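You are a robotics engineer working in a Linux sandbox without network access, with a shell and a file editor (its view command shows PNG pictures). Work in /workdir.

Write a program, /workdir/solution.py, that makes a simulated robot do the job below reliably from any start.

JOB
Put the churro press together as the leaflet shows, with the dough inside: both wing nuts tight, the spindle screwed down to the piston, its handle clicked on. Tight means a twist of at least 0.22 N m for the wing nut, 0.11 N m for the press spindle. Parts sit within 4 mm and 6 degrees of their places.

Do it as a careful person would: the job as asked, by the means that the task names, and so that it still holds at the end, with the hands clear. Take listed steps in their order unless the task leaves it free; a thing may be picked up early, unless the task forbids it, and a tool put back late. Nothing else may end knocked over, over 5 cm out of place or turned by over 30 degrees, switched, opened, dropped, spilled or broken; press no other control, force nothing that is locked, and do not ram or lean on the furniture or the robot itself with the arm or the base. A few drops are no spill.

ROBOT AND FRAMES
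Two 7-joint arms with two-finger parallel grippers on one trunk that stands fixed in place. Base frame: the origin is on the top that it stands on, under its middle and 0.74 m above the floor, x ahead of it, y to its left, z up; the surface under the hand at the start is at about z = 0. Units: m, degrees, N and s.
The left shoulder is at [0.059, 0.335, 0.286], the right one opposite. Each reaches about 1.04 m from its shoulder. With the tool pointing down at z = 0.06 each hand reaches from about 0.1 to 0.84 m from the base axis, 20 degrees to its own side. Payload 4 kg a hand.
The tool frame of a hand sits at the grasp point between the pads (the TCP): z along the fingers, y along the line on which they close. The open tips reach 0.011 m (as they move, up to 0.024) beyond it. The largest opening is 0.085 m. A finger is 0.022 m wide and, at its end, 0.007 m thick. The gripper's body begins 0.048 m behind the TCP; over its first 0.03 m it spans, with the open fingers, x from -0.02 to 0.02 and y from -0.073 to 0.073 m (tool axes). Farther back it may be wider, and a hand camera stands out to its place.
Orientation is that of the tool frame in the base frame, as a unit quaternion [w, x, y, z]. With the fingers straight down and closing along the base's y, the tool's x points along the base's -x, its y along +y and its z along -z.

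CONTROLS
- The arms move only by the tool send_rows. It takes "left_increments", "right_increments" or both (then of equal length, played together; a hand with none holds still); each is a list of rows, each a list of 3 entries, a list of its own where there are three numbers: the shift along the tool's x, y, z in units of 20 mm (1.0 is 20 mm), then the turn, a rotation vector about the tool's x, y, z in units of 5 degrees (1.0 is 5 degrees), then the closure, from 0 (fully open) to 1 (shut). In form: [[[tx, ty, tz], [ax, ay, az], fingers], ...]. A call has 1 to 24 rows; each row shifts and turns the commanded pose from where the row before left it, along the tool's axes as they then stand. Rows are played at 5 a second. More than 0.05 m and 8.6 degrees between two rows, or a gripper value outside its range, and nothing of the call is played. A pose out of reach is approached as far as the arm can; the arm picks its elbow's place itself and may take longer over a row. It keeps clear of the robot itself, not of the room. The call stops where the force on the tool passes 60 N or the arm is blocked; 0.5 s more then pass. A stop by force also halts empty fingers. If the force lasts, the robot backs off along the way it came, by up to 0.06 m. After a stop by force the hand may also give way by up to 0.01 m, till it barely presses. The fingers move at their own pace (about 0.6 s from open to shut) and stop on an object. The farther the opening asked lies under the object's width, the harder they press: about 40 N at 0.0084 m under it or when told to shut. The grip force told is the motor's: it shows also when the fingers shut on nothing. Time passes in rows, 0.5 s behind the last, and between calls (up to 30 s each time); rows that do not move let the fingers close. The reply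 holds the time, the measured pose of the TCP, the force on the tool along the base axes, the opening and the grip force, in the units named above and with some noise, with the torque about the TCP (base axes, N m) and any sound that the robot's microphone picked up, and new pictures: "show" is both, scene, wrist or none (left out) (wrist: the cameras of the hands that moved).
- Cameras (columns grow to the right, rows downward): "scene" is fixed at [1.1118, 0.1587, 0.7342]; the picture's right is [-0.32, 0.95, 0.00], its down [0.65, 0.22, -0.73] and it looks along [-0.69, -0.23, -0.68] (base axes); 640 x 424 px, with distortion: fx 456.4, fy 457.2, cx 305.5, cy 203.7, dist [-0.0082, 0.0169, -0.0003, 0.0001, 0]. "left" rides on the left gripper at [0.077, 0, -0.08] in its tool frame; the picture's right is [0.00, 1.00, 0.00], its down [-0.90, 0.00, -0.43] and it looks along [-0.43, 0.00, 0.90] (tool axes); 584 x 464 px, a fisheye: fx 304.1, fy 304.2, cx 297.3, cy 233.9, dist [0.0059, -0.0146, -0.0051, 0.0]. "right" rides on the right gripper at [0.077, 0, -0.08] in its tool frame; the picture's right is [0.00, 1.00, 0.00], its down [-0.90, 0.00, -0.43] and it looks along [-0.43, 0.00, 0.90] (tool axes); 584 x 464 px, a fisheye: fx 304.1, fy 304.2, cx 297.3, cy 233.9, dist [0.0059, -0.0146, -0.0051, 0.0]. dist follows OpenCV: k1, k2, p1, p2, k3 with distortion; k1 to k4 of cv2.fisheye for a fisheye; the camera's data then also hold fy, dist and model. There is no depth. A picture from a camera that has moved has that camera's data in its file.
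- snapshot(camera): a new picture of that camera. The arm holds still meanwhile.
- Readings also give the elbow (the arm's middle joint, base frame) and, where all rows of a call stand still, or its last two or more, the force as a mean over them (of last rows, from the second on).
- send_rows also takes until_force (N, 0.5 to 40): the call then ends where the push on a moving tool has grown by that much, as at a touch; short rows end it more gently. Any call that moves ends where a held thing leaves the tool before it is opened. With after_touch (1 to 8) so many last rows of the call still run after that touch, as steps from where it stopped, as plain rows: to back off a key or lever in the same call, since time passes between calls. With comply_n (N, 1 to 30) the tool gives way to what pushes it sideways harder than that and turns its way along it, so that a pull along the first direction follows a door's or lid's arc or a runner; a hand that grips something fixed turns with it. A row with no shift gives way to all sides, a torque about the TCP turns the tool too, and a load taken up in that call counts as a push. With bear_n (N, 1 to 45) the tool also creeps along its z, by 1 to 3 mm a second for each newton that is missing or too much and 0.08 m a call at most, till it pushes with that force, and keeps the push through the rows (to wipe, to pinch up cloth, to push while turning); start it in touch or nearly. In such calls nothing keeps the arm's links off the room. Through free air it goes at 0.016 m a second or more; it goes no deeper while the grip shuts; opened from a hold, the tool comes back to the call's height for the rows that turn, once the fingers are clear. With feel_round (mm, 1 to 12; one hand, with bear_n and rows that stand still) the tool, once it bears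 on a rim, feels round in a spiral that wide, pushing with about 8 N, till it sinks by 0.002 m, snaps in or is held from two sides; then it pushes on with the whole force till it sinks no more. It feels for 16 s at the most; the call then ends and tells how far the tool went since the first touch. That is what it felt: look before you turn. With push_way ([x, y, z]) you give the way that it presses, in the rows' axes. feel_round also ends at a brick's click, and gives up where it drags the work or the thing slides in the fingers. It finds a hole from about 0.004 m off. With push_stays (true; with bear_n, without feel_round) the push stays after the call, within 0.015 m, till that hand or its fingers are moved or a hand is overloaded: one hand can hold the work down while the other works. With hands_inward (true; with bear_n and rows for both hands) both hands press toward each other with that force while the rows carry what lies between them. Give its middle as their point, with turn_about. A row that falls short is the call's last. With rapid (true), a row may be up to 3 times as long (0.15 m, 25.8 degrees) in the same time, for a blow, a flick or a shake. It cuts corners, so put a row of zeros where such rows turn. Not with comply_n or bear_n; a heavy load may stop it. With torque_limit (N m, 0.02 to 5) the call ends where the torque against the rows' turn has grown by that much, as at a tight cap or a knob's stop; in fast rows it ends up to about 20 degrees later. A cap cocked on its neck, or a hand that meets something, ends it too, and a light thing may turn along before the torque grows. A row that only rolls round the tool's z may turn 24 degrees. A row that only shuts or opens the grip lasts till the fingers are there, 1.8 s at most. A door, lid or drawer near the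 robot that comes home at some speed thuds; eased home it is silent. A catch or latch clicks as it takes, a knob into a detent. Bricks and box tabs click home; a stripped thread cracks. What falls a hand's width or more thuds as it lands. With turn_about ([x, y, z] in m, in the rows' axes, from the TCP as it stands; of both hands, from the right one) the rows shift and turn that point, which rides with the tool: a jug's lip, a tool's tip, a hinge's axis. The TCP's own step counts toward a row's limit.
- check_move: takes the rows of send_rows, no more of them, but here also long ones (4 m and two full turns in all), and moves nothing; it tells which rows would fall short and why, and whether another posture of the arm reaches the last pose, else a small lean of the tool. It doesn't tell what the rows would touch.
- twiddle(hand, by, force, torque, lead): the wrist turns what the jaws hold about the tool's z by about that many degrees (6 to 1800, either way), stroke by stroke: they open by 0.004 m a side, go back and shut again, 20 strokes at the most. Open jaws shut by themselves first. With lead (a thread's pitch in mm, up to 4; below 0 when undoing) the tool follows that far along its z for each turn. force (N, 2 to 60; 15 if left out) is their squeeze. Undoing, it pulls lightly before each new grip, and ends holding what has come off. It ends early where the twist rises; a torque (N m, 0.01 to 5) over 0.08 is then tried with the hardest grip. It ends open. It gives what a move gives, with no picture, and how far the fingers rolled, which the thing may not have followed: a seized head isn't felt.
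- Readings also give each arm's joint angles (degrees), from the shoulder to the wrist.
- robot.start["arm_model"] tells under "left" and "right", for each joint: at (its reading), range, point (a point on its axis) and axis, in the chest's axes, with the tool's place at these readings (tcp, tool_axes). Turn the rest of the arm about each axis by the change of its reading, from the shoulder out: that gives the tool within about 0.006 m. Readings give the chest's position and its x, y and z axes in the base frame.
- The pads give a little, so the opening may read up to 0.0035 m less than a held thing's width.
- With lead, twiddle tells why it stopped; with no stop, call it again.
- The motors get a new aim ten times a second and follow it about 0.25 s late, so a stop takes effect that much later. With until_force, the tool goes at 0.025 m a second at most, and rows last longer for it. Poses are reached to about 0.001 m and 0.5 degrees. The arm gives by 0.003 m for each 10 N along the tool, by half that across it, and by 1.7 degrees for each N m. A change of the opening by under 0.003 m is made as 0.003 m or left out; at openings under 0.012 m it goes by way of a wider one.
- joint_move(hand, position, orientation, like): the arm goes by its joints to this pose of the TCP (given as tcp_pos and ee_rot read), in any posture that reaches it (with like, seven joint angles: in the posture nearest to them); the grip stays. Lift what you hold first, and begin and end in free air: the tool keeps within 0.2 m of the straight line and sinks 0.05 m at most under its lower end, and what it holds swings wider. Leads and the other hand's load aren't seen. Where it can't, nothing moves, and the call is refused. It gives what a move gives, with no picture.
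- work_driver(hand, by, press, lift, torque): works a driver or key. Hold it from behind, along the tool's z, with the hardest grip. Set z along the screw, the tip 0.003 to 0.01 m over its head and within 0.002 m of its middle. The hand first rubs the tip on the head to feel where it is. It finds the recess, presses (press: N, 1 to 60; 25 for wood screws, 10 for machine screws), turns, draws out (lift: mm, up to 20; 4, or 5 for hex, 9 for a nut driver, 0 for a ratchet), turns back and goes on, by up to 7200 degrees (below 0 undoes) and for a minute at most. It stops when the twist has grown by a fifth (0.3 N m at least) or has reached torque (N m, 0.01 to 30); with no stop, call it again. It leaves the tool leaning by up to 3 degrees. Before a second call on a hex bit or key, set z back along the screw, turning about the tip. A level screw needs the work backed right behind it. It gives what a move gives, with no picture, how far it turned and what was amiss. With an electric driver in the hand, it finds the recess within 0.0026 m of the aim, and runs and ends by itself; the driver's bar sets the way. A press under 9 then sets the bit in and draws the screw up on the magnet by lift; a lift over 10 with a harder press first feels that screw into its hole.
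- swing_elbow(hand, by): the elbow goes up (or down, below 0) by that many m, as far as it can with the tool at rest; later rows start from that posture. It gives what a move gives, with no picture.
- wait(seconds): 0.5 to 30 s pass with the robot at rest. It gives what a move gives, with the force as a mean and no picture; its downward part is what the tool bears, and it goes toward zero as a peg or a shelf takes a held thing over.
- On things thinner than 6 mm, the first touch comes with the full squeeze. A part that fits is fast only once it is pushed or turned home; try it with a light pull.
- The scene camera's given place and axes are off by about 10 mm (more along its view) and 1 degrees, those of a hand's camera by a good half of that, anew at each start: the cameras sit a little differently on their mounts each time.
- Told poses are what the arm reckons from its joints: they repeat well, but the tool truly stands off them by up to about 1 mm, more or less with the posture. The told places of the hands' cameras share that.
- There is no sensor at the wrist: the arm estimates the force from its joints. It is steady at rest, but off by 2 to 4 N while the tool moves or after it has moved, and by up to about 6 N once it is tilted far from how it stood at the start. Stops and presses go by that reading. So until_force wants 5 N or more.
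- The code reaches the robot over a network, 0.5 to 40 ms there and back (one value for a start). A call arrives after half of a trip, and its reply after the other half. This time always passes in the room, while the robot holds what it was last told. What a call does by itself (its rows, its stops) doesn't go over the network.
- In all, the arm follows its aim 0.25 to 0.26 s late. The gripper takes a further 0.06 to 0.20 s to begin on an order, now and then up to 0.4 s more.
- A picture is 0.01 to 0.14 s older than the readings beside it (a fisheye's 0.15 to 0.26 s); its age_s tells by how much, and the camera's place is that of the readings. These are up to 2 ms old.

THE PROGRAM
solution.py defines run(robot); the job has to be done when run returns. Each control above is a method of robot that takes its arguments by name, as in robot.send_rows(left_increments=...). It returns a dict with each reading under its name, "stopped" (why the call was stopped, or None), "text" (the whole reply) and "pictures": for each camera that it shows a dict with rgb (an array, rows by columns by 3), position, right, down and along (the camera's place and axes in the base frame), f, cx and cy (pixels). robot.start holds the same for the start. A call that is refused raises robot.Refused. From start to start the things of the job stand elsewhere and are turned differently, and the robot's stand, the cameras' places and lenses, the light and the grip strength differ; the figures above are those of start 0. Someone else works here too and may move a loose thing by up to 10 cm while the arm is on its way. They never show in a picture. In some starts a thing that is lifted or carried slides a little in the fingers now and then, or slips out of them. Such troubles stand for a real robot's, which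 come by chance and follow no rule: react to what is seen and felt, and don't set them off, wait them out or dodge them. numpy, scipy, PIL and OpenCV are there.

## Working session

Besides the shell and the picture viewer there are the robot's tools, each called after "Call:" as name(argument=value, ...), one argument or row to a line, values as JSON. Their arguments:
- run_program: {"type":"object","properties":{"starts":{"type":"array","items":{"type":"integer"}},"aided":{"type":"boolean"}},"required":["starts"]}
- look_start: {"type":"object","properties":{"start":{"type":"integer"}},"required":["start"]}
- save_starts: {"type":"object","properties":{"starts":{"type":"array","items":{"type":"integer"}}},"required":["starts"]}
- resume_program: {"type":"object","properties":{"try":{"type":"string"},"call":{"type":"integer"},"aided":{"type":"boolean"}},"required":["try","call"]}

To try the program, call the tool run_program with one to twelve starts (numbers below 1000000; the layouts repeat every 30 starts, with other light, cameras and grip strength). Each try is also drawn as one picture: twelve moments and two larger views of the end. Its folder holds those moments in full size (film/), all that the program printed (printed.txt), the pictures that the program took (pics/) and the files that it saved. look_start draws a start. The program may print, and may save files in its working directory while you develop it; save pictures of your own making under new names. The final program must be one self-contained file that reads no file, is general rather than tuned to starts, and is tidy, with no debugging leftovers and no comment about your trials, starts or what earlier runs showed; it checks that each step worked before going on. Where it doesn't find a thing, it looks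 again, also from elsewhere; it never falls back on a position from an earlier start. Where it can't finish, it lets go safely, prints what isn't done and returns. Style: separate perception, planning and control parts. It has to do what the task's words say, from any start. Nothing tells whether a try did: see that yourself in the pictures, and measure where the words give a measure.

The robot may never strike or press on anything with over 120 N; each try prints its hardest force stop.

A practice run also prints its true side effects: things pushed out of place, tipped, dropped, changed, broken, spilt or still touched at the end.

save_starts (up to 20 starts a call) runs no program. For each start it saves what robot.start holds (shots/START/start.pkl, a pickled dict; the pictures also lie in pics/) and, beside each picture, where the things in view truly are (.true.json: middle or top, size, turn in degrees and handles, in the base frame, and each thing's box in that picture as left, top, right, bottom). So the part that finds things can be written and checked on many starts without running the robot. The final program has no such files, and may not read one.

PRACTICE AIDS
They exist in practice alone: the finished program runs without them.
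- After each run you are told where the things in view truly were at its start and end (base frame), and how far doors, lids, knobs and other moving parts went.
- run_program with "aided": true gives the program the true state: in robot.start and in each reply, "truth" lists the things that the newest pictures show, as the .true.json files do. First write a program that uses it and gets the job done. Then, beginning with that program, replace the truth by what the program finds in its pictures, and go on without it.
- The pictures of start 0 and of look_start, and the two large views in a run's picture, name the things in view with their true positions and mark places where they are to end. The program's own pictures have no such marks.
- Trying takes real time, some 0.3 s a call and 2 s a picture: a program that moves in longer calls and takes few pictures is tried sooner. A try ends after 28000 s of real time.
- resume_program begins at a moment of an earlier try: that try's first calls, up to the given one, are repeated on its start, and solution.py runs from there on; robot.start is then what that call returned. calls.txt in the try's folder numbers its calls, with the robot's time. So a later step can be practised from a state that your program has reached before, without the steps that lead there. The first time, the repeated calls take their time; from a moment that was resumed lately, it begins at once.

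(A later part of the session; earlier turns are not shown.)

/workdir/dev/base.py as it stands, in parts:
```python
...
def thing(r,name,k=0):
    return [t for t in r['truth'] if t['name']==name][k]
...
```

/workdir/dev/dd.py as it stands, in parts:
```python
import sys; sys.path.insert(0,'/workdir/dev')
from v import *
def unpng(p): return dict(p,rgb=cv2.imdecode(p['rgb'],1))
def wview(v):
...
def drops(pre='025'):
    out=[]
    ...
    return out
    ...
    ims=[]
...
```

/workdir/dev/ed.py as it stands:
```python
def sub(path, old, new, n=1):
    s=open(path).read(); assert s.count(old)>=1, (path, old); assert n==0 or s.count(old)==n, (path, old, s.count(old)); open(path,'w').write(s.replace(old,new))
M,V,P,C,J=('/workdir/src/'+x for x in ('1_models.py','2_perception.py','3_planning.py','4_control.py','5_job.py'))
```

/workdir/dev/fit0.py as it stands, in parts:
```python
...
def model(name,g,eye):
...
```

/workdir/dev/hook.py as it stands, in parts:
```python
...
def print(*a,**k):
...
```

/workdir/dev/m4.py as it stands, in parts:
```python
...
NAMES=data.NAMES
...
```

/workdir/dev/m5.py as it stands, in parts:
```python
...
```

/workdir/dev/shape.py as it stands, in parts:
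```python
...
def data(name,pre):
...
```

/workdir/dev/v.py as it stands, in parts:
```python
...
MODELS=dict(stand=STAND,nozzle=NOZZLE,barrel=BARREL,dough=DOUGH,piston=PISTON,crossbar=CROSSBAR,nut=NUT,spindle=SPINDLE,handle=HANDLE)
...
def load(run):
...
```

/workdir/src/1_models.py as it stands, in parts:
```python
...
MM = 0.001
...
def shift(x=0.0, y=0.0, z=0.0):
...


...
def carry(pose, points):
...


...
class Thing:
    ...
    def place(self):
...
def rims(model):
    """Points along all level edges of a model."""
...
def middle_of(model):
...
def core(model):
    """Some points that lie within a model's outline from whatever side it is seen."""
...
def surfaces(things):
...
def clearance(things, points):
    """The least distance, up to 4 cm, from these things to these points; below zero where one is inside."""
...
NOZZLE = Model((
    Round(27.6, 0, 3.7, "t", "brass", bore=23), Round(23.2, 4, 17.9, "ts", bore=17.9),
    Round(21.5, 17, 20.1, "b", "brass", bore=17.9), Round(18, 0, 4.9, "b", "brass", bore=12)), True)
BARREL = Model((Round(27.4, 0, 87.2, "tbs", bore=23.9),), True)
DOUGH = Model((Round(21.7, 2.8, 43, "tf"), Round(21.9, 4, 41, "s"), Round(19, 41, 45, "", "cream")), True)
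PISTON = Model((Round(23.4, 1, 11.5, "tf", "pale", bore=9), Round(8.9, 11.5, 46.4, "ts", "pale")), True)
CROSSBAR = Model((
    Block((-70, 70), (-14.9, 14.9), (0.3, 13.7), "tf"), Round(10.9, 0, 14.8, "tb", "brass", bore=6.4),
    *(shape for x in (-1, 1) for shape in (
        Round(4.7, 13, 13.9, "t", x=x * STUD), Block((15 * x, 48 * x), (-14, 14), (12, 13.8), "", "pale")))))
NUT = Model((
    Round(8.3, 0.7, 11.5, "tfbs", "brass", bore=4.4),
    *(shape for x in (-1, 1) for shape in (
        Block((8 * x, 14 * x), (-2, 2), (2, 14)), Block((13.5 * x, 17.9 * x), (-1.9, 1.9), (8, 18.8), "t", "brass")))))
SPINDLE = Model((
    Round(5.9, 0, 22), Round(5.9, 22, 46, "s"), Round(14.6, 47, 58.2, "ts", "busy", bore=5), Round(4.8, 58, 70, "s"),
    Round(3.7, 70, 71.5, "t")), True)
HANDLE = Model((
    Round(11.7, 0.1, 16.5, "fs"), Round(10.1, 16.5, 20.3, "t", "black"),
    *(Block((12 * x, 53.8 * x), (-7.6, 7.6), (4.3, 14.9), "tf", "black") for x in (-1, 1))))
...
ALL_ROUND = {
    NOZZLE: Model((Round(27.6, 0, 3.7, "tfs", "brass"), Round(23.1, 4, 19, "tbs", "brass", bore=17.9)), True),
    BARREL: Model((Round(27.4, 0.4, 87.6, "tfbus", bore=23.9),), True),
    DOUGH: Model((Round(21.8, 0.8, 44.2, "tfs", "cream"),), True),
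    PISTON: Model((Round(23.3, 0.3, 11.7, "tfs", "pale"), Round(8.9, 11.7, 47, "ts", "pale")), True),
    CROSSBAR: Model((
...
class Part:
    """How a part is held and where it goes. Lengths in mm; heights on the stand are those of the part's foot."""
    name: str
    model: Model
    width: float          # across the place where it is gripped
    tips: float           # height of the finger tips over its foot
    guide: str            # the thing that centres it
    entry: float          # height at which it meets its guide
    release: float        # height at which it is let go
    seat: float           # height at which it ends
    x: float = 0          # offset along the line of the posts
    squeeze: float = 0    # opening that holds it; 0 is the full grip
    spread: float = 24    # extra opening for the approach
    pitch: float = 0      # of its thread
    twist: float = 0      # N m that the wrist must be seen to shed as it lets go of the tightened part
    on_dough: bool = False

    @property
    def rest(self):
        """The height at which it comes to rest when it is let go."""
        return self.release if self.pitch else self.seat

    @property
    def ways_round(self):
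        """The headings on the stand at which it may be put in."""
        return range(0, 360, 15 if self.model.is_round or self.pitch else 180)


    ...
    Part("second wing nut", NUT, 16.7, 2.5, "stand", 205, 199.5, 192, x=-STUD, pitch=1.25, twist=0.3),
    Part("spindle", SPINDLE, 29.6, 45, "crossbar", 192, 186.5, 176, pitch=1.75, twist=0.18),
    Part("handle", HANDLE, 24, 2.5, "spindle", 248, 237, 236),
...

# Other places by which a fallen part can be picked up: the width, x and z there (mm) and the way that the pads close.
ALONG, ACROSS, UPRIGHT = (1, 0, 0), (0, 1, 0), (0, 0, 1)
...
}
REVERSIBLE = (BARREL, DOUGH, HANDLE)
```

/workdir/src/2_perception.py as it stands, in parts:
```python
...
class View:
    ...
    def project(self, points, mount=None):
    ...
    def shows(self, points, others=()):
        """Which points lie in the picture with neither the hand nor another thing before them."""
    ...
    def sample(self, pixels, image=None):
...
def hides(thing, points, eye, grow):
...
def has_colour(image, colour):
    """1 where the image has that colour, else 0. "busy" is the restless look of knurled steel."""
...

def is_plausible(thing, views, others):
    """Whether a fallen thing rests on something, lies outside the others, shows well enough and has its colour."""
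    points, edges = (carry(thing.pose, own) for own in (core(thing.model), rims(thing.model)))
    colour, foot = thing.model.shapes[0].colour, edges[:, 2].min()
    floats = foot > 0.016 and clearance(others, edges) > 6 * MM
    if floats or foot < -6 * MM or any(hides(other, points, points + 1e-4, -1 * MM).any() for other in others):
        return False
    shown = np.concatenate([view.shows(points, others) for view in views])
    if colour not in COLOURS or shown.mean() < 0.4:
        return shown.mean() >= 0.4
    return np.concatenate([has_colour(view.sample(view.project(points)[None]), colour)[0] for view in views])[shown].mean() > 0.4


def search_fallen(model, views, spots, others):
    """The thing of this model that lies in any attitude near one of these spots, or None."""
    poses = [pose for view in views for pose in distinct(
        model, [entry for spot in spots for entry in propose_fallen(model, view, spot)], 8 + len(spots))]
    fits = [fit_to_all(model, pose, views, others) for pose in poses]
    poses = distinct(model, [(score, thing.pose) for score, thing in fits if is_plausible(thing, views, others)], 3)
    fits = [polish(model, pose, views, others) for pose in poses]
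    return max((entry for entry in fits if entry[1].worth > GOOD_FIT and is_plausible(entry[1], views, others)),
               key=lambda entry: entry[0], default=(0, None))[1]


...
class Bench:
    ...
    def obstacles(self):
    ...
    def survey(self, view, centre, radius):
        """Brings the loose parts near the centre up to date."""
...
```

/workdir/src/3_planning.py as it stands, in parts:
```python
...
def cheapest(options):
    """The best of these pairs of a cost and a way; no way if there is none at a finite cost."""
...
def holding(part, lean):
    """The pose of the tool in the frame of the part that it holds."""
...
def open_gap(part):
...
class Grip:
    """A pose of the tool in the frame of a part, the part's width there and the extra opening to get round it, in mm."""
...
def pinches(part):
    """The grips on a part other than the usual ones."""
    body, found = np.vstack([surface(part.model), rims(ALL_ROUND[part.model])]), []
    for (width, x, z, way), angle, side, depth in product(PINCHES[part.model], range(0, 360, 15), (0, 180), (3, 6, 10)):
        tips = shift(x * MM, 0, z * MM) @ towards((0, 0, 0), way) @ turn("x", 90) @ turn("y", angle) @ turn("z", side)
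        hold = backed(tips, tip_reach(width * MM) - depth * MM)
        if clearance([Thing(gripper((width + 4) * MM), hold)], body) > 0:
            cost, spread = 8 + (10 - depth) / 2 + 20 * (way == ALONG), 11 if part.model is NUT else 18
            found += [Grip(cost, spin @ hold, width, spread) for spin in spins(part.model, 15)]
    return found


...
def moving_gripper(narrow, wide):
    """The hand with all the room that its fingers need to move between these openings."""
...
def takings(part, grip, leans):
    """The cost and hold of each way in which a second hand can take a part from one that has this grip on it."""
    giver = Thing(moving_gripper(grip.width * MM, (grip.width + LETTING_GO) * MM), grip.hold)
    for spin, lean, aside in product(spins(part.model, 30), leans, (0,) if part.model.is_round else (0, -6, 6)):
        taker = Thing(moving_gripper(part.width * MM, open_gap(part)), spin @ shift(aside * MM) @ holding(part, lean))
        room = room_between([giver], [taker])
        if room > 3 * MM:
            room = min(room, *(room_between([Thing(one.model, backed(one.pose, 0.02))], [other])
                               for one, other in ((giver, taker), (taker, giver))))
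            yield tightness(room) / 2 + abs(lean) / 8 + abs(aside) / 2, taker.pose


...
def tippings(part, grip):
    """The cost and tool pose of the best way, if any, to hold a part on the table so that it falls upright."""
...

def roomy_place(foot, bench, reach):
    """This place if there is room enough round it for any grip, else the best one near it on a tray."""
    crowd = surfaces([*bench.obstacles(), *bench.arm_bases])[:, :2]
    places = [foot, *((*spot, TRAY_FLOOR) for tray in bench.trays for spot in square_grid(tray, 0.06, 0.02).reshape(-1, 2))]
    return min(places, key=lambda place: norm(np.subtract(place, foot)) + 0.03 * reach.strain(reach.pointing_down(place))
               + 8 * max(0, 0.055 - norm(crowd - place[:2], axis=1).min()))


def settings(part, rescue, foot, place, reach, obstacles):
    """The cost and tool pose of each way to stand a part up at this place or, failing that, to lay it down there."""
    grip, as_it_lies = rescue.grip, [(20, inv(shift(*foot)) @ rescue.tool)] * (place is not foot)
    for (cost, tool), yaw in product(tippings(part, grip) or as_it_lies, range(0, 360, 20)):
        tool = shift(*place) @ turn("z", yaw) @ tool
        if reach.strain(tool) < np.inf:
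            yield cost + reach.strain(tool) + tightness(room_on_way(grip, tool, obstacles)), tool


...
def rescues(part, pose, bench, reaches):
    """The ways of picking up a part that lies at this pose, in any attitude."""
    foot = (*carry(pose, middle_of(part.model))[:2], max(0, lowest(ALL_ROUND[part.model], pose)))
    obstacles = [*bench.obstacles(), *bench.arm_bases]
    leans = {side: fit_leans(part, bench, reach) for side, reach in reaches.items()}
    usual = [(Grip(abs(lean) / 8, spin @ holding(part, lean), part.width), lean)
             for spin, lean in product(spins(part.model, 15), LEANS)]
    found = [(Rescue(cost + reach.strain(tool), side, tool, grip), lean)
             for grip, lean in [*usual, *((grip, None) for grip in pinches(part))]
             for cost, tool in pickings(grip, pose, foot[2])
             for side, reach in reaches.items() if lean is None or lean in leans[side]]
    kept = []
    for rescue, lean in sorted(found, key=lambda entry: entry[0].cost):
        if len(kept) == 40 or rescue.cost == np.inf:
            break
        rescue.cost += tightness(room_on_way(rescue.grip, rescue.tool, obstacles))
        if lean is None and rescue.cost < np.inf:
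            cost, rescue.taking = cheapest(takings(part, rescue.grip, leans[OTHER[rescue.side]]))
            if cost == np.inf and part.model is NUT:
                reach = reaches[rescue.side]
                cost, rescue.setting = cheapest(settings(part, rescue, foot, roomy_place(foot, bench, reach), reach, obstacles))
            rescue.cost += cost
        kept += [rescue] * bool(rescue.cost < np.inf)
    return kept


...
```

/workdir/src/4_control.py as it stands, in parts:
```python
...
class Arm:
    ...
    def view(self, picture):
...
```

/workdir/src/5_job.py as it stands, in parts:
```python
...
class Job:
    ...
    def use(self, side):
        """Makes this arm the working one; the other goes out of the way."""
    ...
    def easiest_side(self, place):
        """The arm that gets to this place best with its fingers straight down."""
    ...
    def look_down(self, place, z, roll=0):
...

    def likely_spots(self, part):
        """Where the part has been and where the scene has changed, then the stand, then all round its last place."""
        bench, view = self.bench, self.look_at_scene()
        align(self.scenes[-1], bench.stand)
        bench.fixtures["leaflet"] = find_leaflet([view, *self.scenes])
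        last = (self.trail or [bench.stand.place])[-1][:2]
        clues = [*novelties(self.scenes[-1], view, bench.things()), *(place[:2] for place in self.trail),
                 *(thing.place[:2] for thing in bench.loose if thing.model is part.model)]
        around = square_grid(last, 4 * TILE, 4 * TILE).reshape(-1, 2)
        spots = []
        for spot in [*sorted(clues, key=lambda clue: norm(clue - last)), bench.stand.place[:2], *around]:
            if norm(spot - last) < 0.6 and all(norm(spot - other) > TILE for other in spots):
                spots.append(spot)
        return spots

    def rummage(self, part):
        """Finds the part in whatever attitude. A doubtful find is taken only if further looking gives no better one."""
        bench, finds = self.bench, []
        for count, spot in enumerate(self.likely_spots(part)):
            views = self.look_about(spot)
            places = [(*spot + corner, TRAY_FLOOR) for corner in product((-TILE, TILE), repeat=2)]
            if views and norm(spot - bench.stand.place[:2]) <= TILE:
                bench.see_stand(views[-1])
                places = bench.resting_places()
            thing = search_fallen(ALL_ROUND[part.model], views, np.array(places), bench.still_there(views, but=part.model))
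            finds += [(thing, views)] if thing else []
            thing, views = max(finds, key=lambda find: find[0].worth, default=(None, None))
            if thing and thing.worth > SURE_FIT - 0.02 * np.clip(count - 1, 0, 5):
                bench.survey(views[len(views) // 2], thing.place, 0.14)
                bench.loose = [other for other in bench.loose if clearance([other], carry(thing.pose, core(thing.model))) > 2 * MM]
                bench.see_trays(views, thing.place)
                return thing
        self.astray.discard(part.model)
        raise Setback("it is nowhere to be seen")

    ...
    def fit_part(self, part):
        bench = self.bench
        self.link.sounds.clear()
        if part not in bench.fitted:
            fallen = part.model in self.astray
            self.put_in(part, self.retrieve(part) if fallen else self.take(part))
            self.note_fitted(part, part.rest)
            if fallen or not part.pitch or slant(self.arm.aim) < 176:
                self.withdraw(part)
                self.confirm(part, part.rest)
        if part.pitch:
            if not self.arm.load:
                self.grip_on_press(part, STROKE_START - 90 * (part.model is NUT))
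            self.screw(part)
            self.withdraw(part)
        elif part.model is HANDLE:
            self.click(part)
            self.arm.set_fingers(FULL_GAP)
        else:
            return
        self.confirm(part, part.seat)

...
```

View /workdir/pics/t.png

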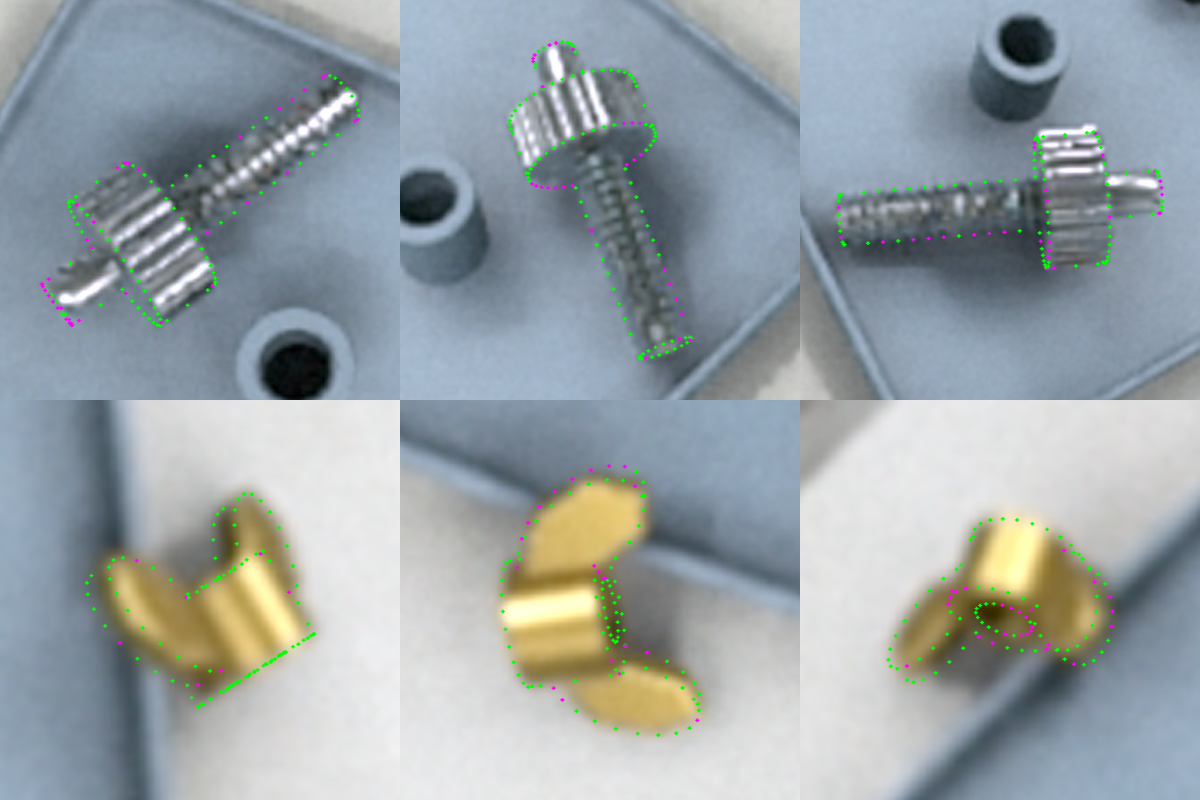

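```bash
cd /workdir/dev; export OMP_NUM_THREADS=1 OPENBLAS_NUM_THREADS=1; python - <<'EOF'
from ed import *
s=open(M).read(); a=s.index('# Other places by which a fallen part'); b=s.index('REVERSIBLE =')
s=s[:a]+'''# Other places by which a fallen part can be picked up: the width, x and z there (mm), the way that the pads close
# and an extra cost for grips that are unsteady or only do to move the part.
ALONG, ACROSS, UPRIGHT = (1, 0, 0), (0, 1, 0), (0, 0, 1)
PINCHES = {
    NOZZLE: [(55.2, 0, 2, ACROSS, 0)],
    BARREL: [(54.8, 0, 22, ACROSS, 0)],
    DOUGH: [(44.4, 0, 19, ACROSS, 0)],
    PISTON: [(46.6, 0, 6, ACROSS, 0), (17.7, 0, 32, ACROSS, 15)],
    CROSSBAR: [(29.9, 35, 7, ACROSS, 0), (29.9, 50, 7, ACROSS, 0), (14, 45, 7, UPRIGHT, 0)],
    NUT: [(12.5, 17, 18, (0.83, 0, -0.56), 0), (40.3, 0, 13, ALONG, 20), (18.4, 0, 9.2, UPRIGHT, 10), (16.7, 0, 6, ACROSS, 10)],
    SPINDLE: [*((11.7, 0, z, ACROSS, 0) for z in (22, 16, 9)), (29.6, 0, 51, ACROSS, 15), (13, 10, 51.5, UPRIGHT, 15)],
    HANDLE: [(16, 38, 10, ACROSS, 0), (12.5, 44, 10, UPRIGHT, 0)],
}
'''+s[b:]
open(M,'w').write(s)
sub(M,'''    spread: float = 24    # extra opening for the approach
''','''    spread: float = 24    # extra opening for the approach
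    deeper: float = 0     # extra depth of the grip when it is taken from the other hand
''')
sub(M,'''192, 186.5, 176, pitch=1.75,''','''192, 186.5, 176, deeper=5, pitch=1.75,''')
sub(P,'''    for (width, x, z, way), angle, side, depth in product(''','''    for (width, x, z, way, extra), angle, side, depth in product(''')
sub(P,'''8 + (10 - depth) / 2 + 20 * (way == ALONG), 11''','''8 + extra + (10 - depth) ** 2 / 8, 11''')
sub(P,'''        taker = Thing(moving_gripper(part.width * MM, open_gap(part)), spin @ shift(aside * MM) @ holding(part, lean))
''','''        hold = spin @ shift(aside * MM, 0, -part.deeper * MM) @ holding(part, lean)
        taker = Thing(moving_gripper(part.width * MM, open_gap(part)), hold)
''')
sub(P,'''abs(aside) / 2, taker.pose''','''abs(aside) / 2, hold''')
sub(P,'''def roomy_place(foot, bench, reach):
    """This place if there is room enough round it for any grip, else the best one near it on a tray."""
    crowd = surfaces([*bench.obstacles(), *bench.arm_bases])[:, :2]
''','''def roomy_place(part, foot, bench, reach):
    """This place if there is room enough round it for any grip on the part, else the best one near it on a tray."""
    crowd = surfaces([*bench.obstacles(), *bench.arm_bases])[:, :2]
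    wanted = 0.035 + np.ptp(rims(part.model), axis=0).max() / 2
''')
sub(P,'''max(0, 0.055 - norm(crowd''','''max(0, wanted - norm(crowd''')
sub(P,'''    """The cost and tool pose of each way to stand a part up at this place or, failing that, to lay it down there."""
    grip, as_it_lies = rescue.grip, [(20, inv(shift(*foot)) @ rescue.tool)] * (place is not foot)
    for (cost, tool), yaw in product(tippings(part, grip) or as_it_lies, range(0, 360, 20)):
''','''    """The cost and tool pose of each way to stand a nut up at this place or else to move a part there as it lies."""
    grip, as_it_lies = rescue.grip, [(10, inv(shift(*foot)) @ rescue.tool)] * (place is not foot)
    for (cost, tool), yaw in product(part.model is NUT and tippings(part, grip) or as_it_lies, range(0, 360, 20)):
''')
sub(P,'''            if cost == np.inf and part.model is NUT:
                reach = reaches[rescue.side]
                cost, rescue.setting = cheapest(settings(part, rescue, foot, roomy_place(foot, bench, reach), reach, obstacles))
''','''            if cost == np.inf:
                reach = reaches[rescue.side]
                cost, rescue.setting = cheapest(settings(part, rescue, foot, places[rescue.side], reach, obstacles))
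''')
sub(P,'''    usual = [(Grip(abs''','''    places = {side: roomy_place(part, foot, bench, reach) for side, reach in reaches.items()}
    usual = [(Grip(abs''')
s=open(V).read(); a=s.index('def is_plausible'); b=s.index('def search_fallen')
s=s[:a]+'''def looks_right(thing, views, others):
    """Whether enough of a fallen thing shows and has its colour. Steel is told by the look of its thread and knurl."""
    colour = thing.model.shapes[0].colour
    points = carry(thing.pose, [(0, 0, z * MM) for z in range(4, 58, 2)] if colour == "busy" else core(thing.model))
    shown = np.concatenate([view.shows(points, others) for view in views])
    if not colour or shown.mean() < 0.4:
        return shown.mean() >= 0.4
    paint = np.concatenate([view.sample(view.project(points)[None], has_colour(view.image, colour))[0] for view in views])
    return paint[shown].mean() > (0.65 if colour == "busy" else 0.4)


def is_plausible(thing, views, others):
    """Whether a fallen thing rests on something, lies outside the others and looks right."""
    points, edges = (carry(thing.pose, own) for own in (core(thing.model), rims(thing.model)))
    floats = edges[:, 2].min() > 0.016 and clearance(others, edges) > 6 * MM
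    buried = edges[:, 2].min() < -6 * MM or any(hides(other, points, points + 1e-4, -1 * MM).any() for other in others)
    return not floats and not buried and looks_right(thing, views, others)


'''+s[b:]
open(V,'w').write(s)
sub(J,'''            finds += [(thing, views)] if thing else []
''','''            if thing and clearance([bench.fixtures["leaflet"]], carry(thing.pose, core(thing.model))) > 4 * MM:
                finds.append((thing, views))
''')
sub(J,'''    def likely_spots(self, part):''','''    def spindle_is_in_holder(self):
        bench, holder = self.bench, self.bench.fixtures.get("holder")
        if holder:
            self.use(self.easiest_side((*holder.place[:2], 0.15)))
            bench.survey(self.look_down(holder.place, 0.15), holder.place, 0.14)
        return bool(holder) and any(thing.model is SPINDLE and norm(thing.place - holder.place) < 6 * MM for thing in bench.loose)

    def likely_spots(self, part):''')
sub(J,'''            fallen = part.model in self.astray
''','''            fallen = part.model in self.astray and not (part.model is SPINDLE and self.spindle_is_in_holder())
''')
EOF
cat > t22.py <<'EOF'
from dd import *
M=ALL_ROUND[SPINDLE]; good=[];bad=[]
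for p in sorted(glob.glob('/workdir/runs/03[2-9]_*/kept.pkl')):
    for i,r in enumerate(pickle.load(open(p,'rb'))):
        if r['kind']!='search' or r['pose'] is None: continue
        M=ALL_ROUND[MODELS[r['model']]]; import data
        tr=[t for t in r['truth'] if data.NAMES.get(t['name'])==r['model']]
        if not tr: continue
        views=[wview(v) for v in r['views']]; others=[Thing(MODELS[n],q) for n,q in r['others']]
        c=carry(r['pose'],middle_of(M)); err=min(norm(c-t['centre']) for t in tr)*1e3; ok=is_plausible(Thing(M,r['pose']),views,others)
        (good if err<5.5 else bad).append((ok,f"{p.split('/')[3]}:{i} {r['model']} e{err:.0f}"))
print('true',len(good),'rejected',[s for o,s in good if not o]); print('false',len(bad),'accepted',[s for o,s in bad if o])
EOF
(python t22.py > /tmp/a.txt 2>&1;  python m4.py 039_start1034:1 039_start1034:2 039_start1034:4 038_start105:2 038_start116:2 >> /tmp/a.txt 2>&1) & python m5.py 039_start1020:14 039_start1025:8 039_start1025:10 039_start1034:14 039_start1034:15 039_start1031:5 039_start1022:11 2>&1 | sed "s/{.*}//" >/tmp/b.txt; wait; cat /tmp/a.txt /tmp/b.txt
```

```text
true 145 rejected ['039_start1046:11 spindle e4']
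false 31 accepted ['038_start108:4 spindle e140', '038_start108:16 spindle e144', '038_start112:3 piston e306', '038_start93:5 crossbar e13', '039_start1038:14 spindle e494', '039_start1038:22 spindle e498', '039_start1038:25 spindle e500', '039_start1038:35 spindle e242']
039_start1034:1 first wing nut ['leaflet', 'tray 1'] tilt  80 droop  28 n18 left cost 35.2 w12.5 tilt 19 askew 18 tipz 16 room 5 SET tool 45 part 10 away 118 4s
039_start1034:2 first wing nut ['leaflet', 'tray 1'] tilt  87 droop  22 n0 1s
039_start1034:4 first wing nut ['leaflet', 'tray 1'] tilt  89 droop  22 n2 left cost 63.4 w40.3 tilt 13 askew 23 tipz 6 room 5 SET tool 41 part 35 away 123 1s
038_start105:2 first wing nut ['leaflet', 'tray 0'] tilt 179 droop   0 n40 left cost 28.9 w16.7 tilt 0 askew 1 tipz 8 room 12 SET tool 0 part 180 away 57 6s
found 0.8947737078202749
038_start116:2 piston ['leaflet', 'tray 0', 'tray 1'] tilt  53 droop -21 n40 right cost 21.9 w17.7 tilt 31 askew 25 tipz 167 room 5 17s
039_start1020:14 low 1.7 pickings 1642 roomy 64 of 100  tilt  81 droop -33 n40 left cost 18.8 w11.7 tilt 10 askew 0 tipz 7 room 7 OVER 90 lean 0 12s
039_start1025:8 low -3.2 pickings 1028 roomy 29 of 100  tilt  80 droop  -4 n40 left cost 37.9 w13 tilt 4 askew 10 tipz 7 room 9 SET tool 4 part 90 away 75 13s
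039_start1025:10 low -0.6 pickings 1674 roomy 7 of 100  tilt  83 droop   2 n40 left cost 24.6 w11.7 tilt 7 askew 13 tipz 3 room 3 OVER 75 lean 0 17s
039_start1034:14 low -1.1 pickings 1378 roomy 24 of 100  tilt  78 droop  -2 n40 right cost 38.4 w13 tilt 2 askew 12 tipz 15 room 6 OVER 106 lean 16 14s
039_start1034:15 low -1.4 pickings 1304 roomy 13 of 100  tilt  80 droop  -6 n40 right cost 34.5 w13 tilt 6 askew 10 tipz 18 room 9 OVER 90 lean 0 15s
039_start1031:5 low 3.6 pickings 3488 roomy 100 of 100  tilt 115 droop -28 n40 left cost 8.1 w11.7 tilt 5 askew 1 tipz 28 room 26 OVER 120 lean 0 12s
039_start1022:11 low 3.9 pickings 1690 roomy 100 of 100  tilt  80 droop  -0 n40 left cost 10.8 w11.7 tilt 10 askew 0 tipz 7 room 16 OVER 90 lean 0 16s
```

```bash
cd /workdir; cat mk.sh; cat dev/cfg.py; wc -l src/*; ls runs | tail -15
```

```text
#!/bin/sh
cd /workdir; cat src/[1-9]_*.py > solution.py
if [ "$1" != final ]; then cat dev/hook.py >> solution.py; for m in "$@"; do cat dev/$m.py >> solution.py; done; fi
python -m py_compile solution.py && wc -l solution.py

SEED,CHOICE,HOW_MANY,PLAIN=6,[3,5,6,7],4,1.0
   446 src/1_models.py
   598 src/2_perception.py
   329 src/3_planning.py
   176 src/4_control.py
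   629 src/5_job.py
  2178 total
038_start90
038_start92
038_start93
038_start95
038_start98
039_start1020
039_start1022
039_start1025
039_start1031
039_start1034
039_start1035
039_start1038
039_start1041
039_start1043
039_start1046
```

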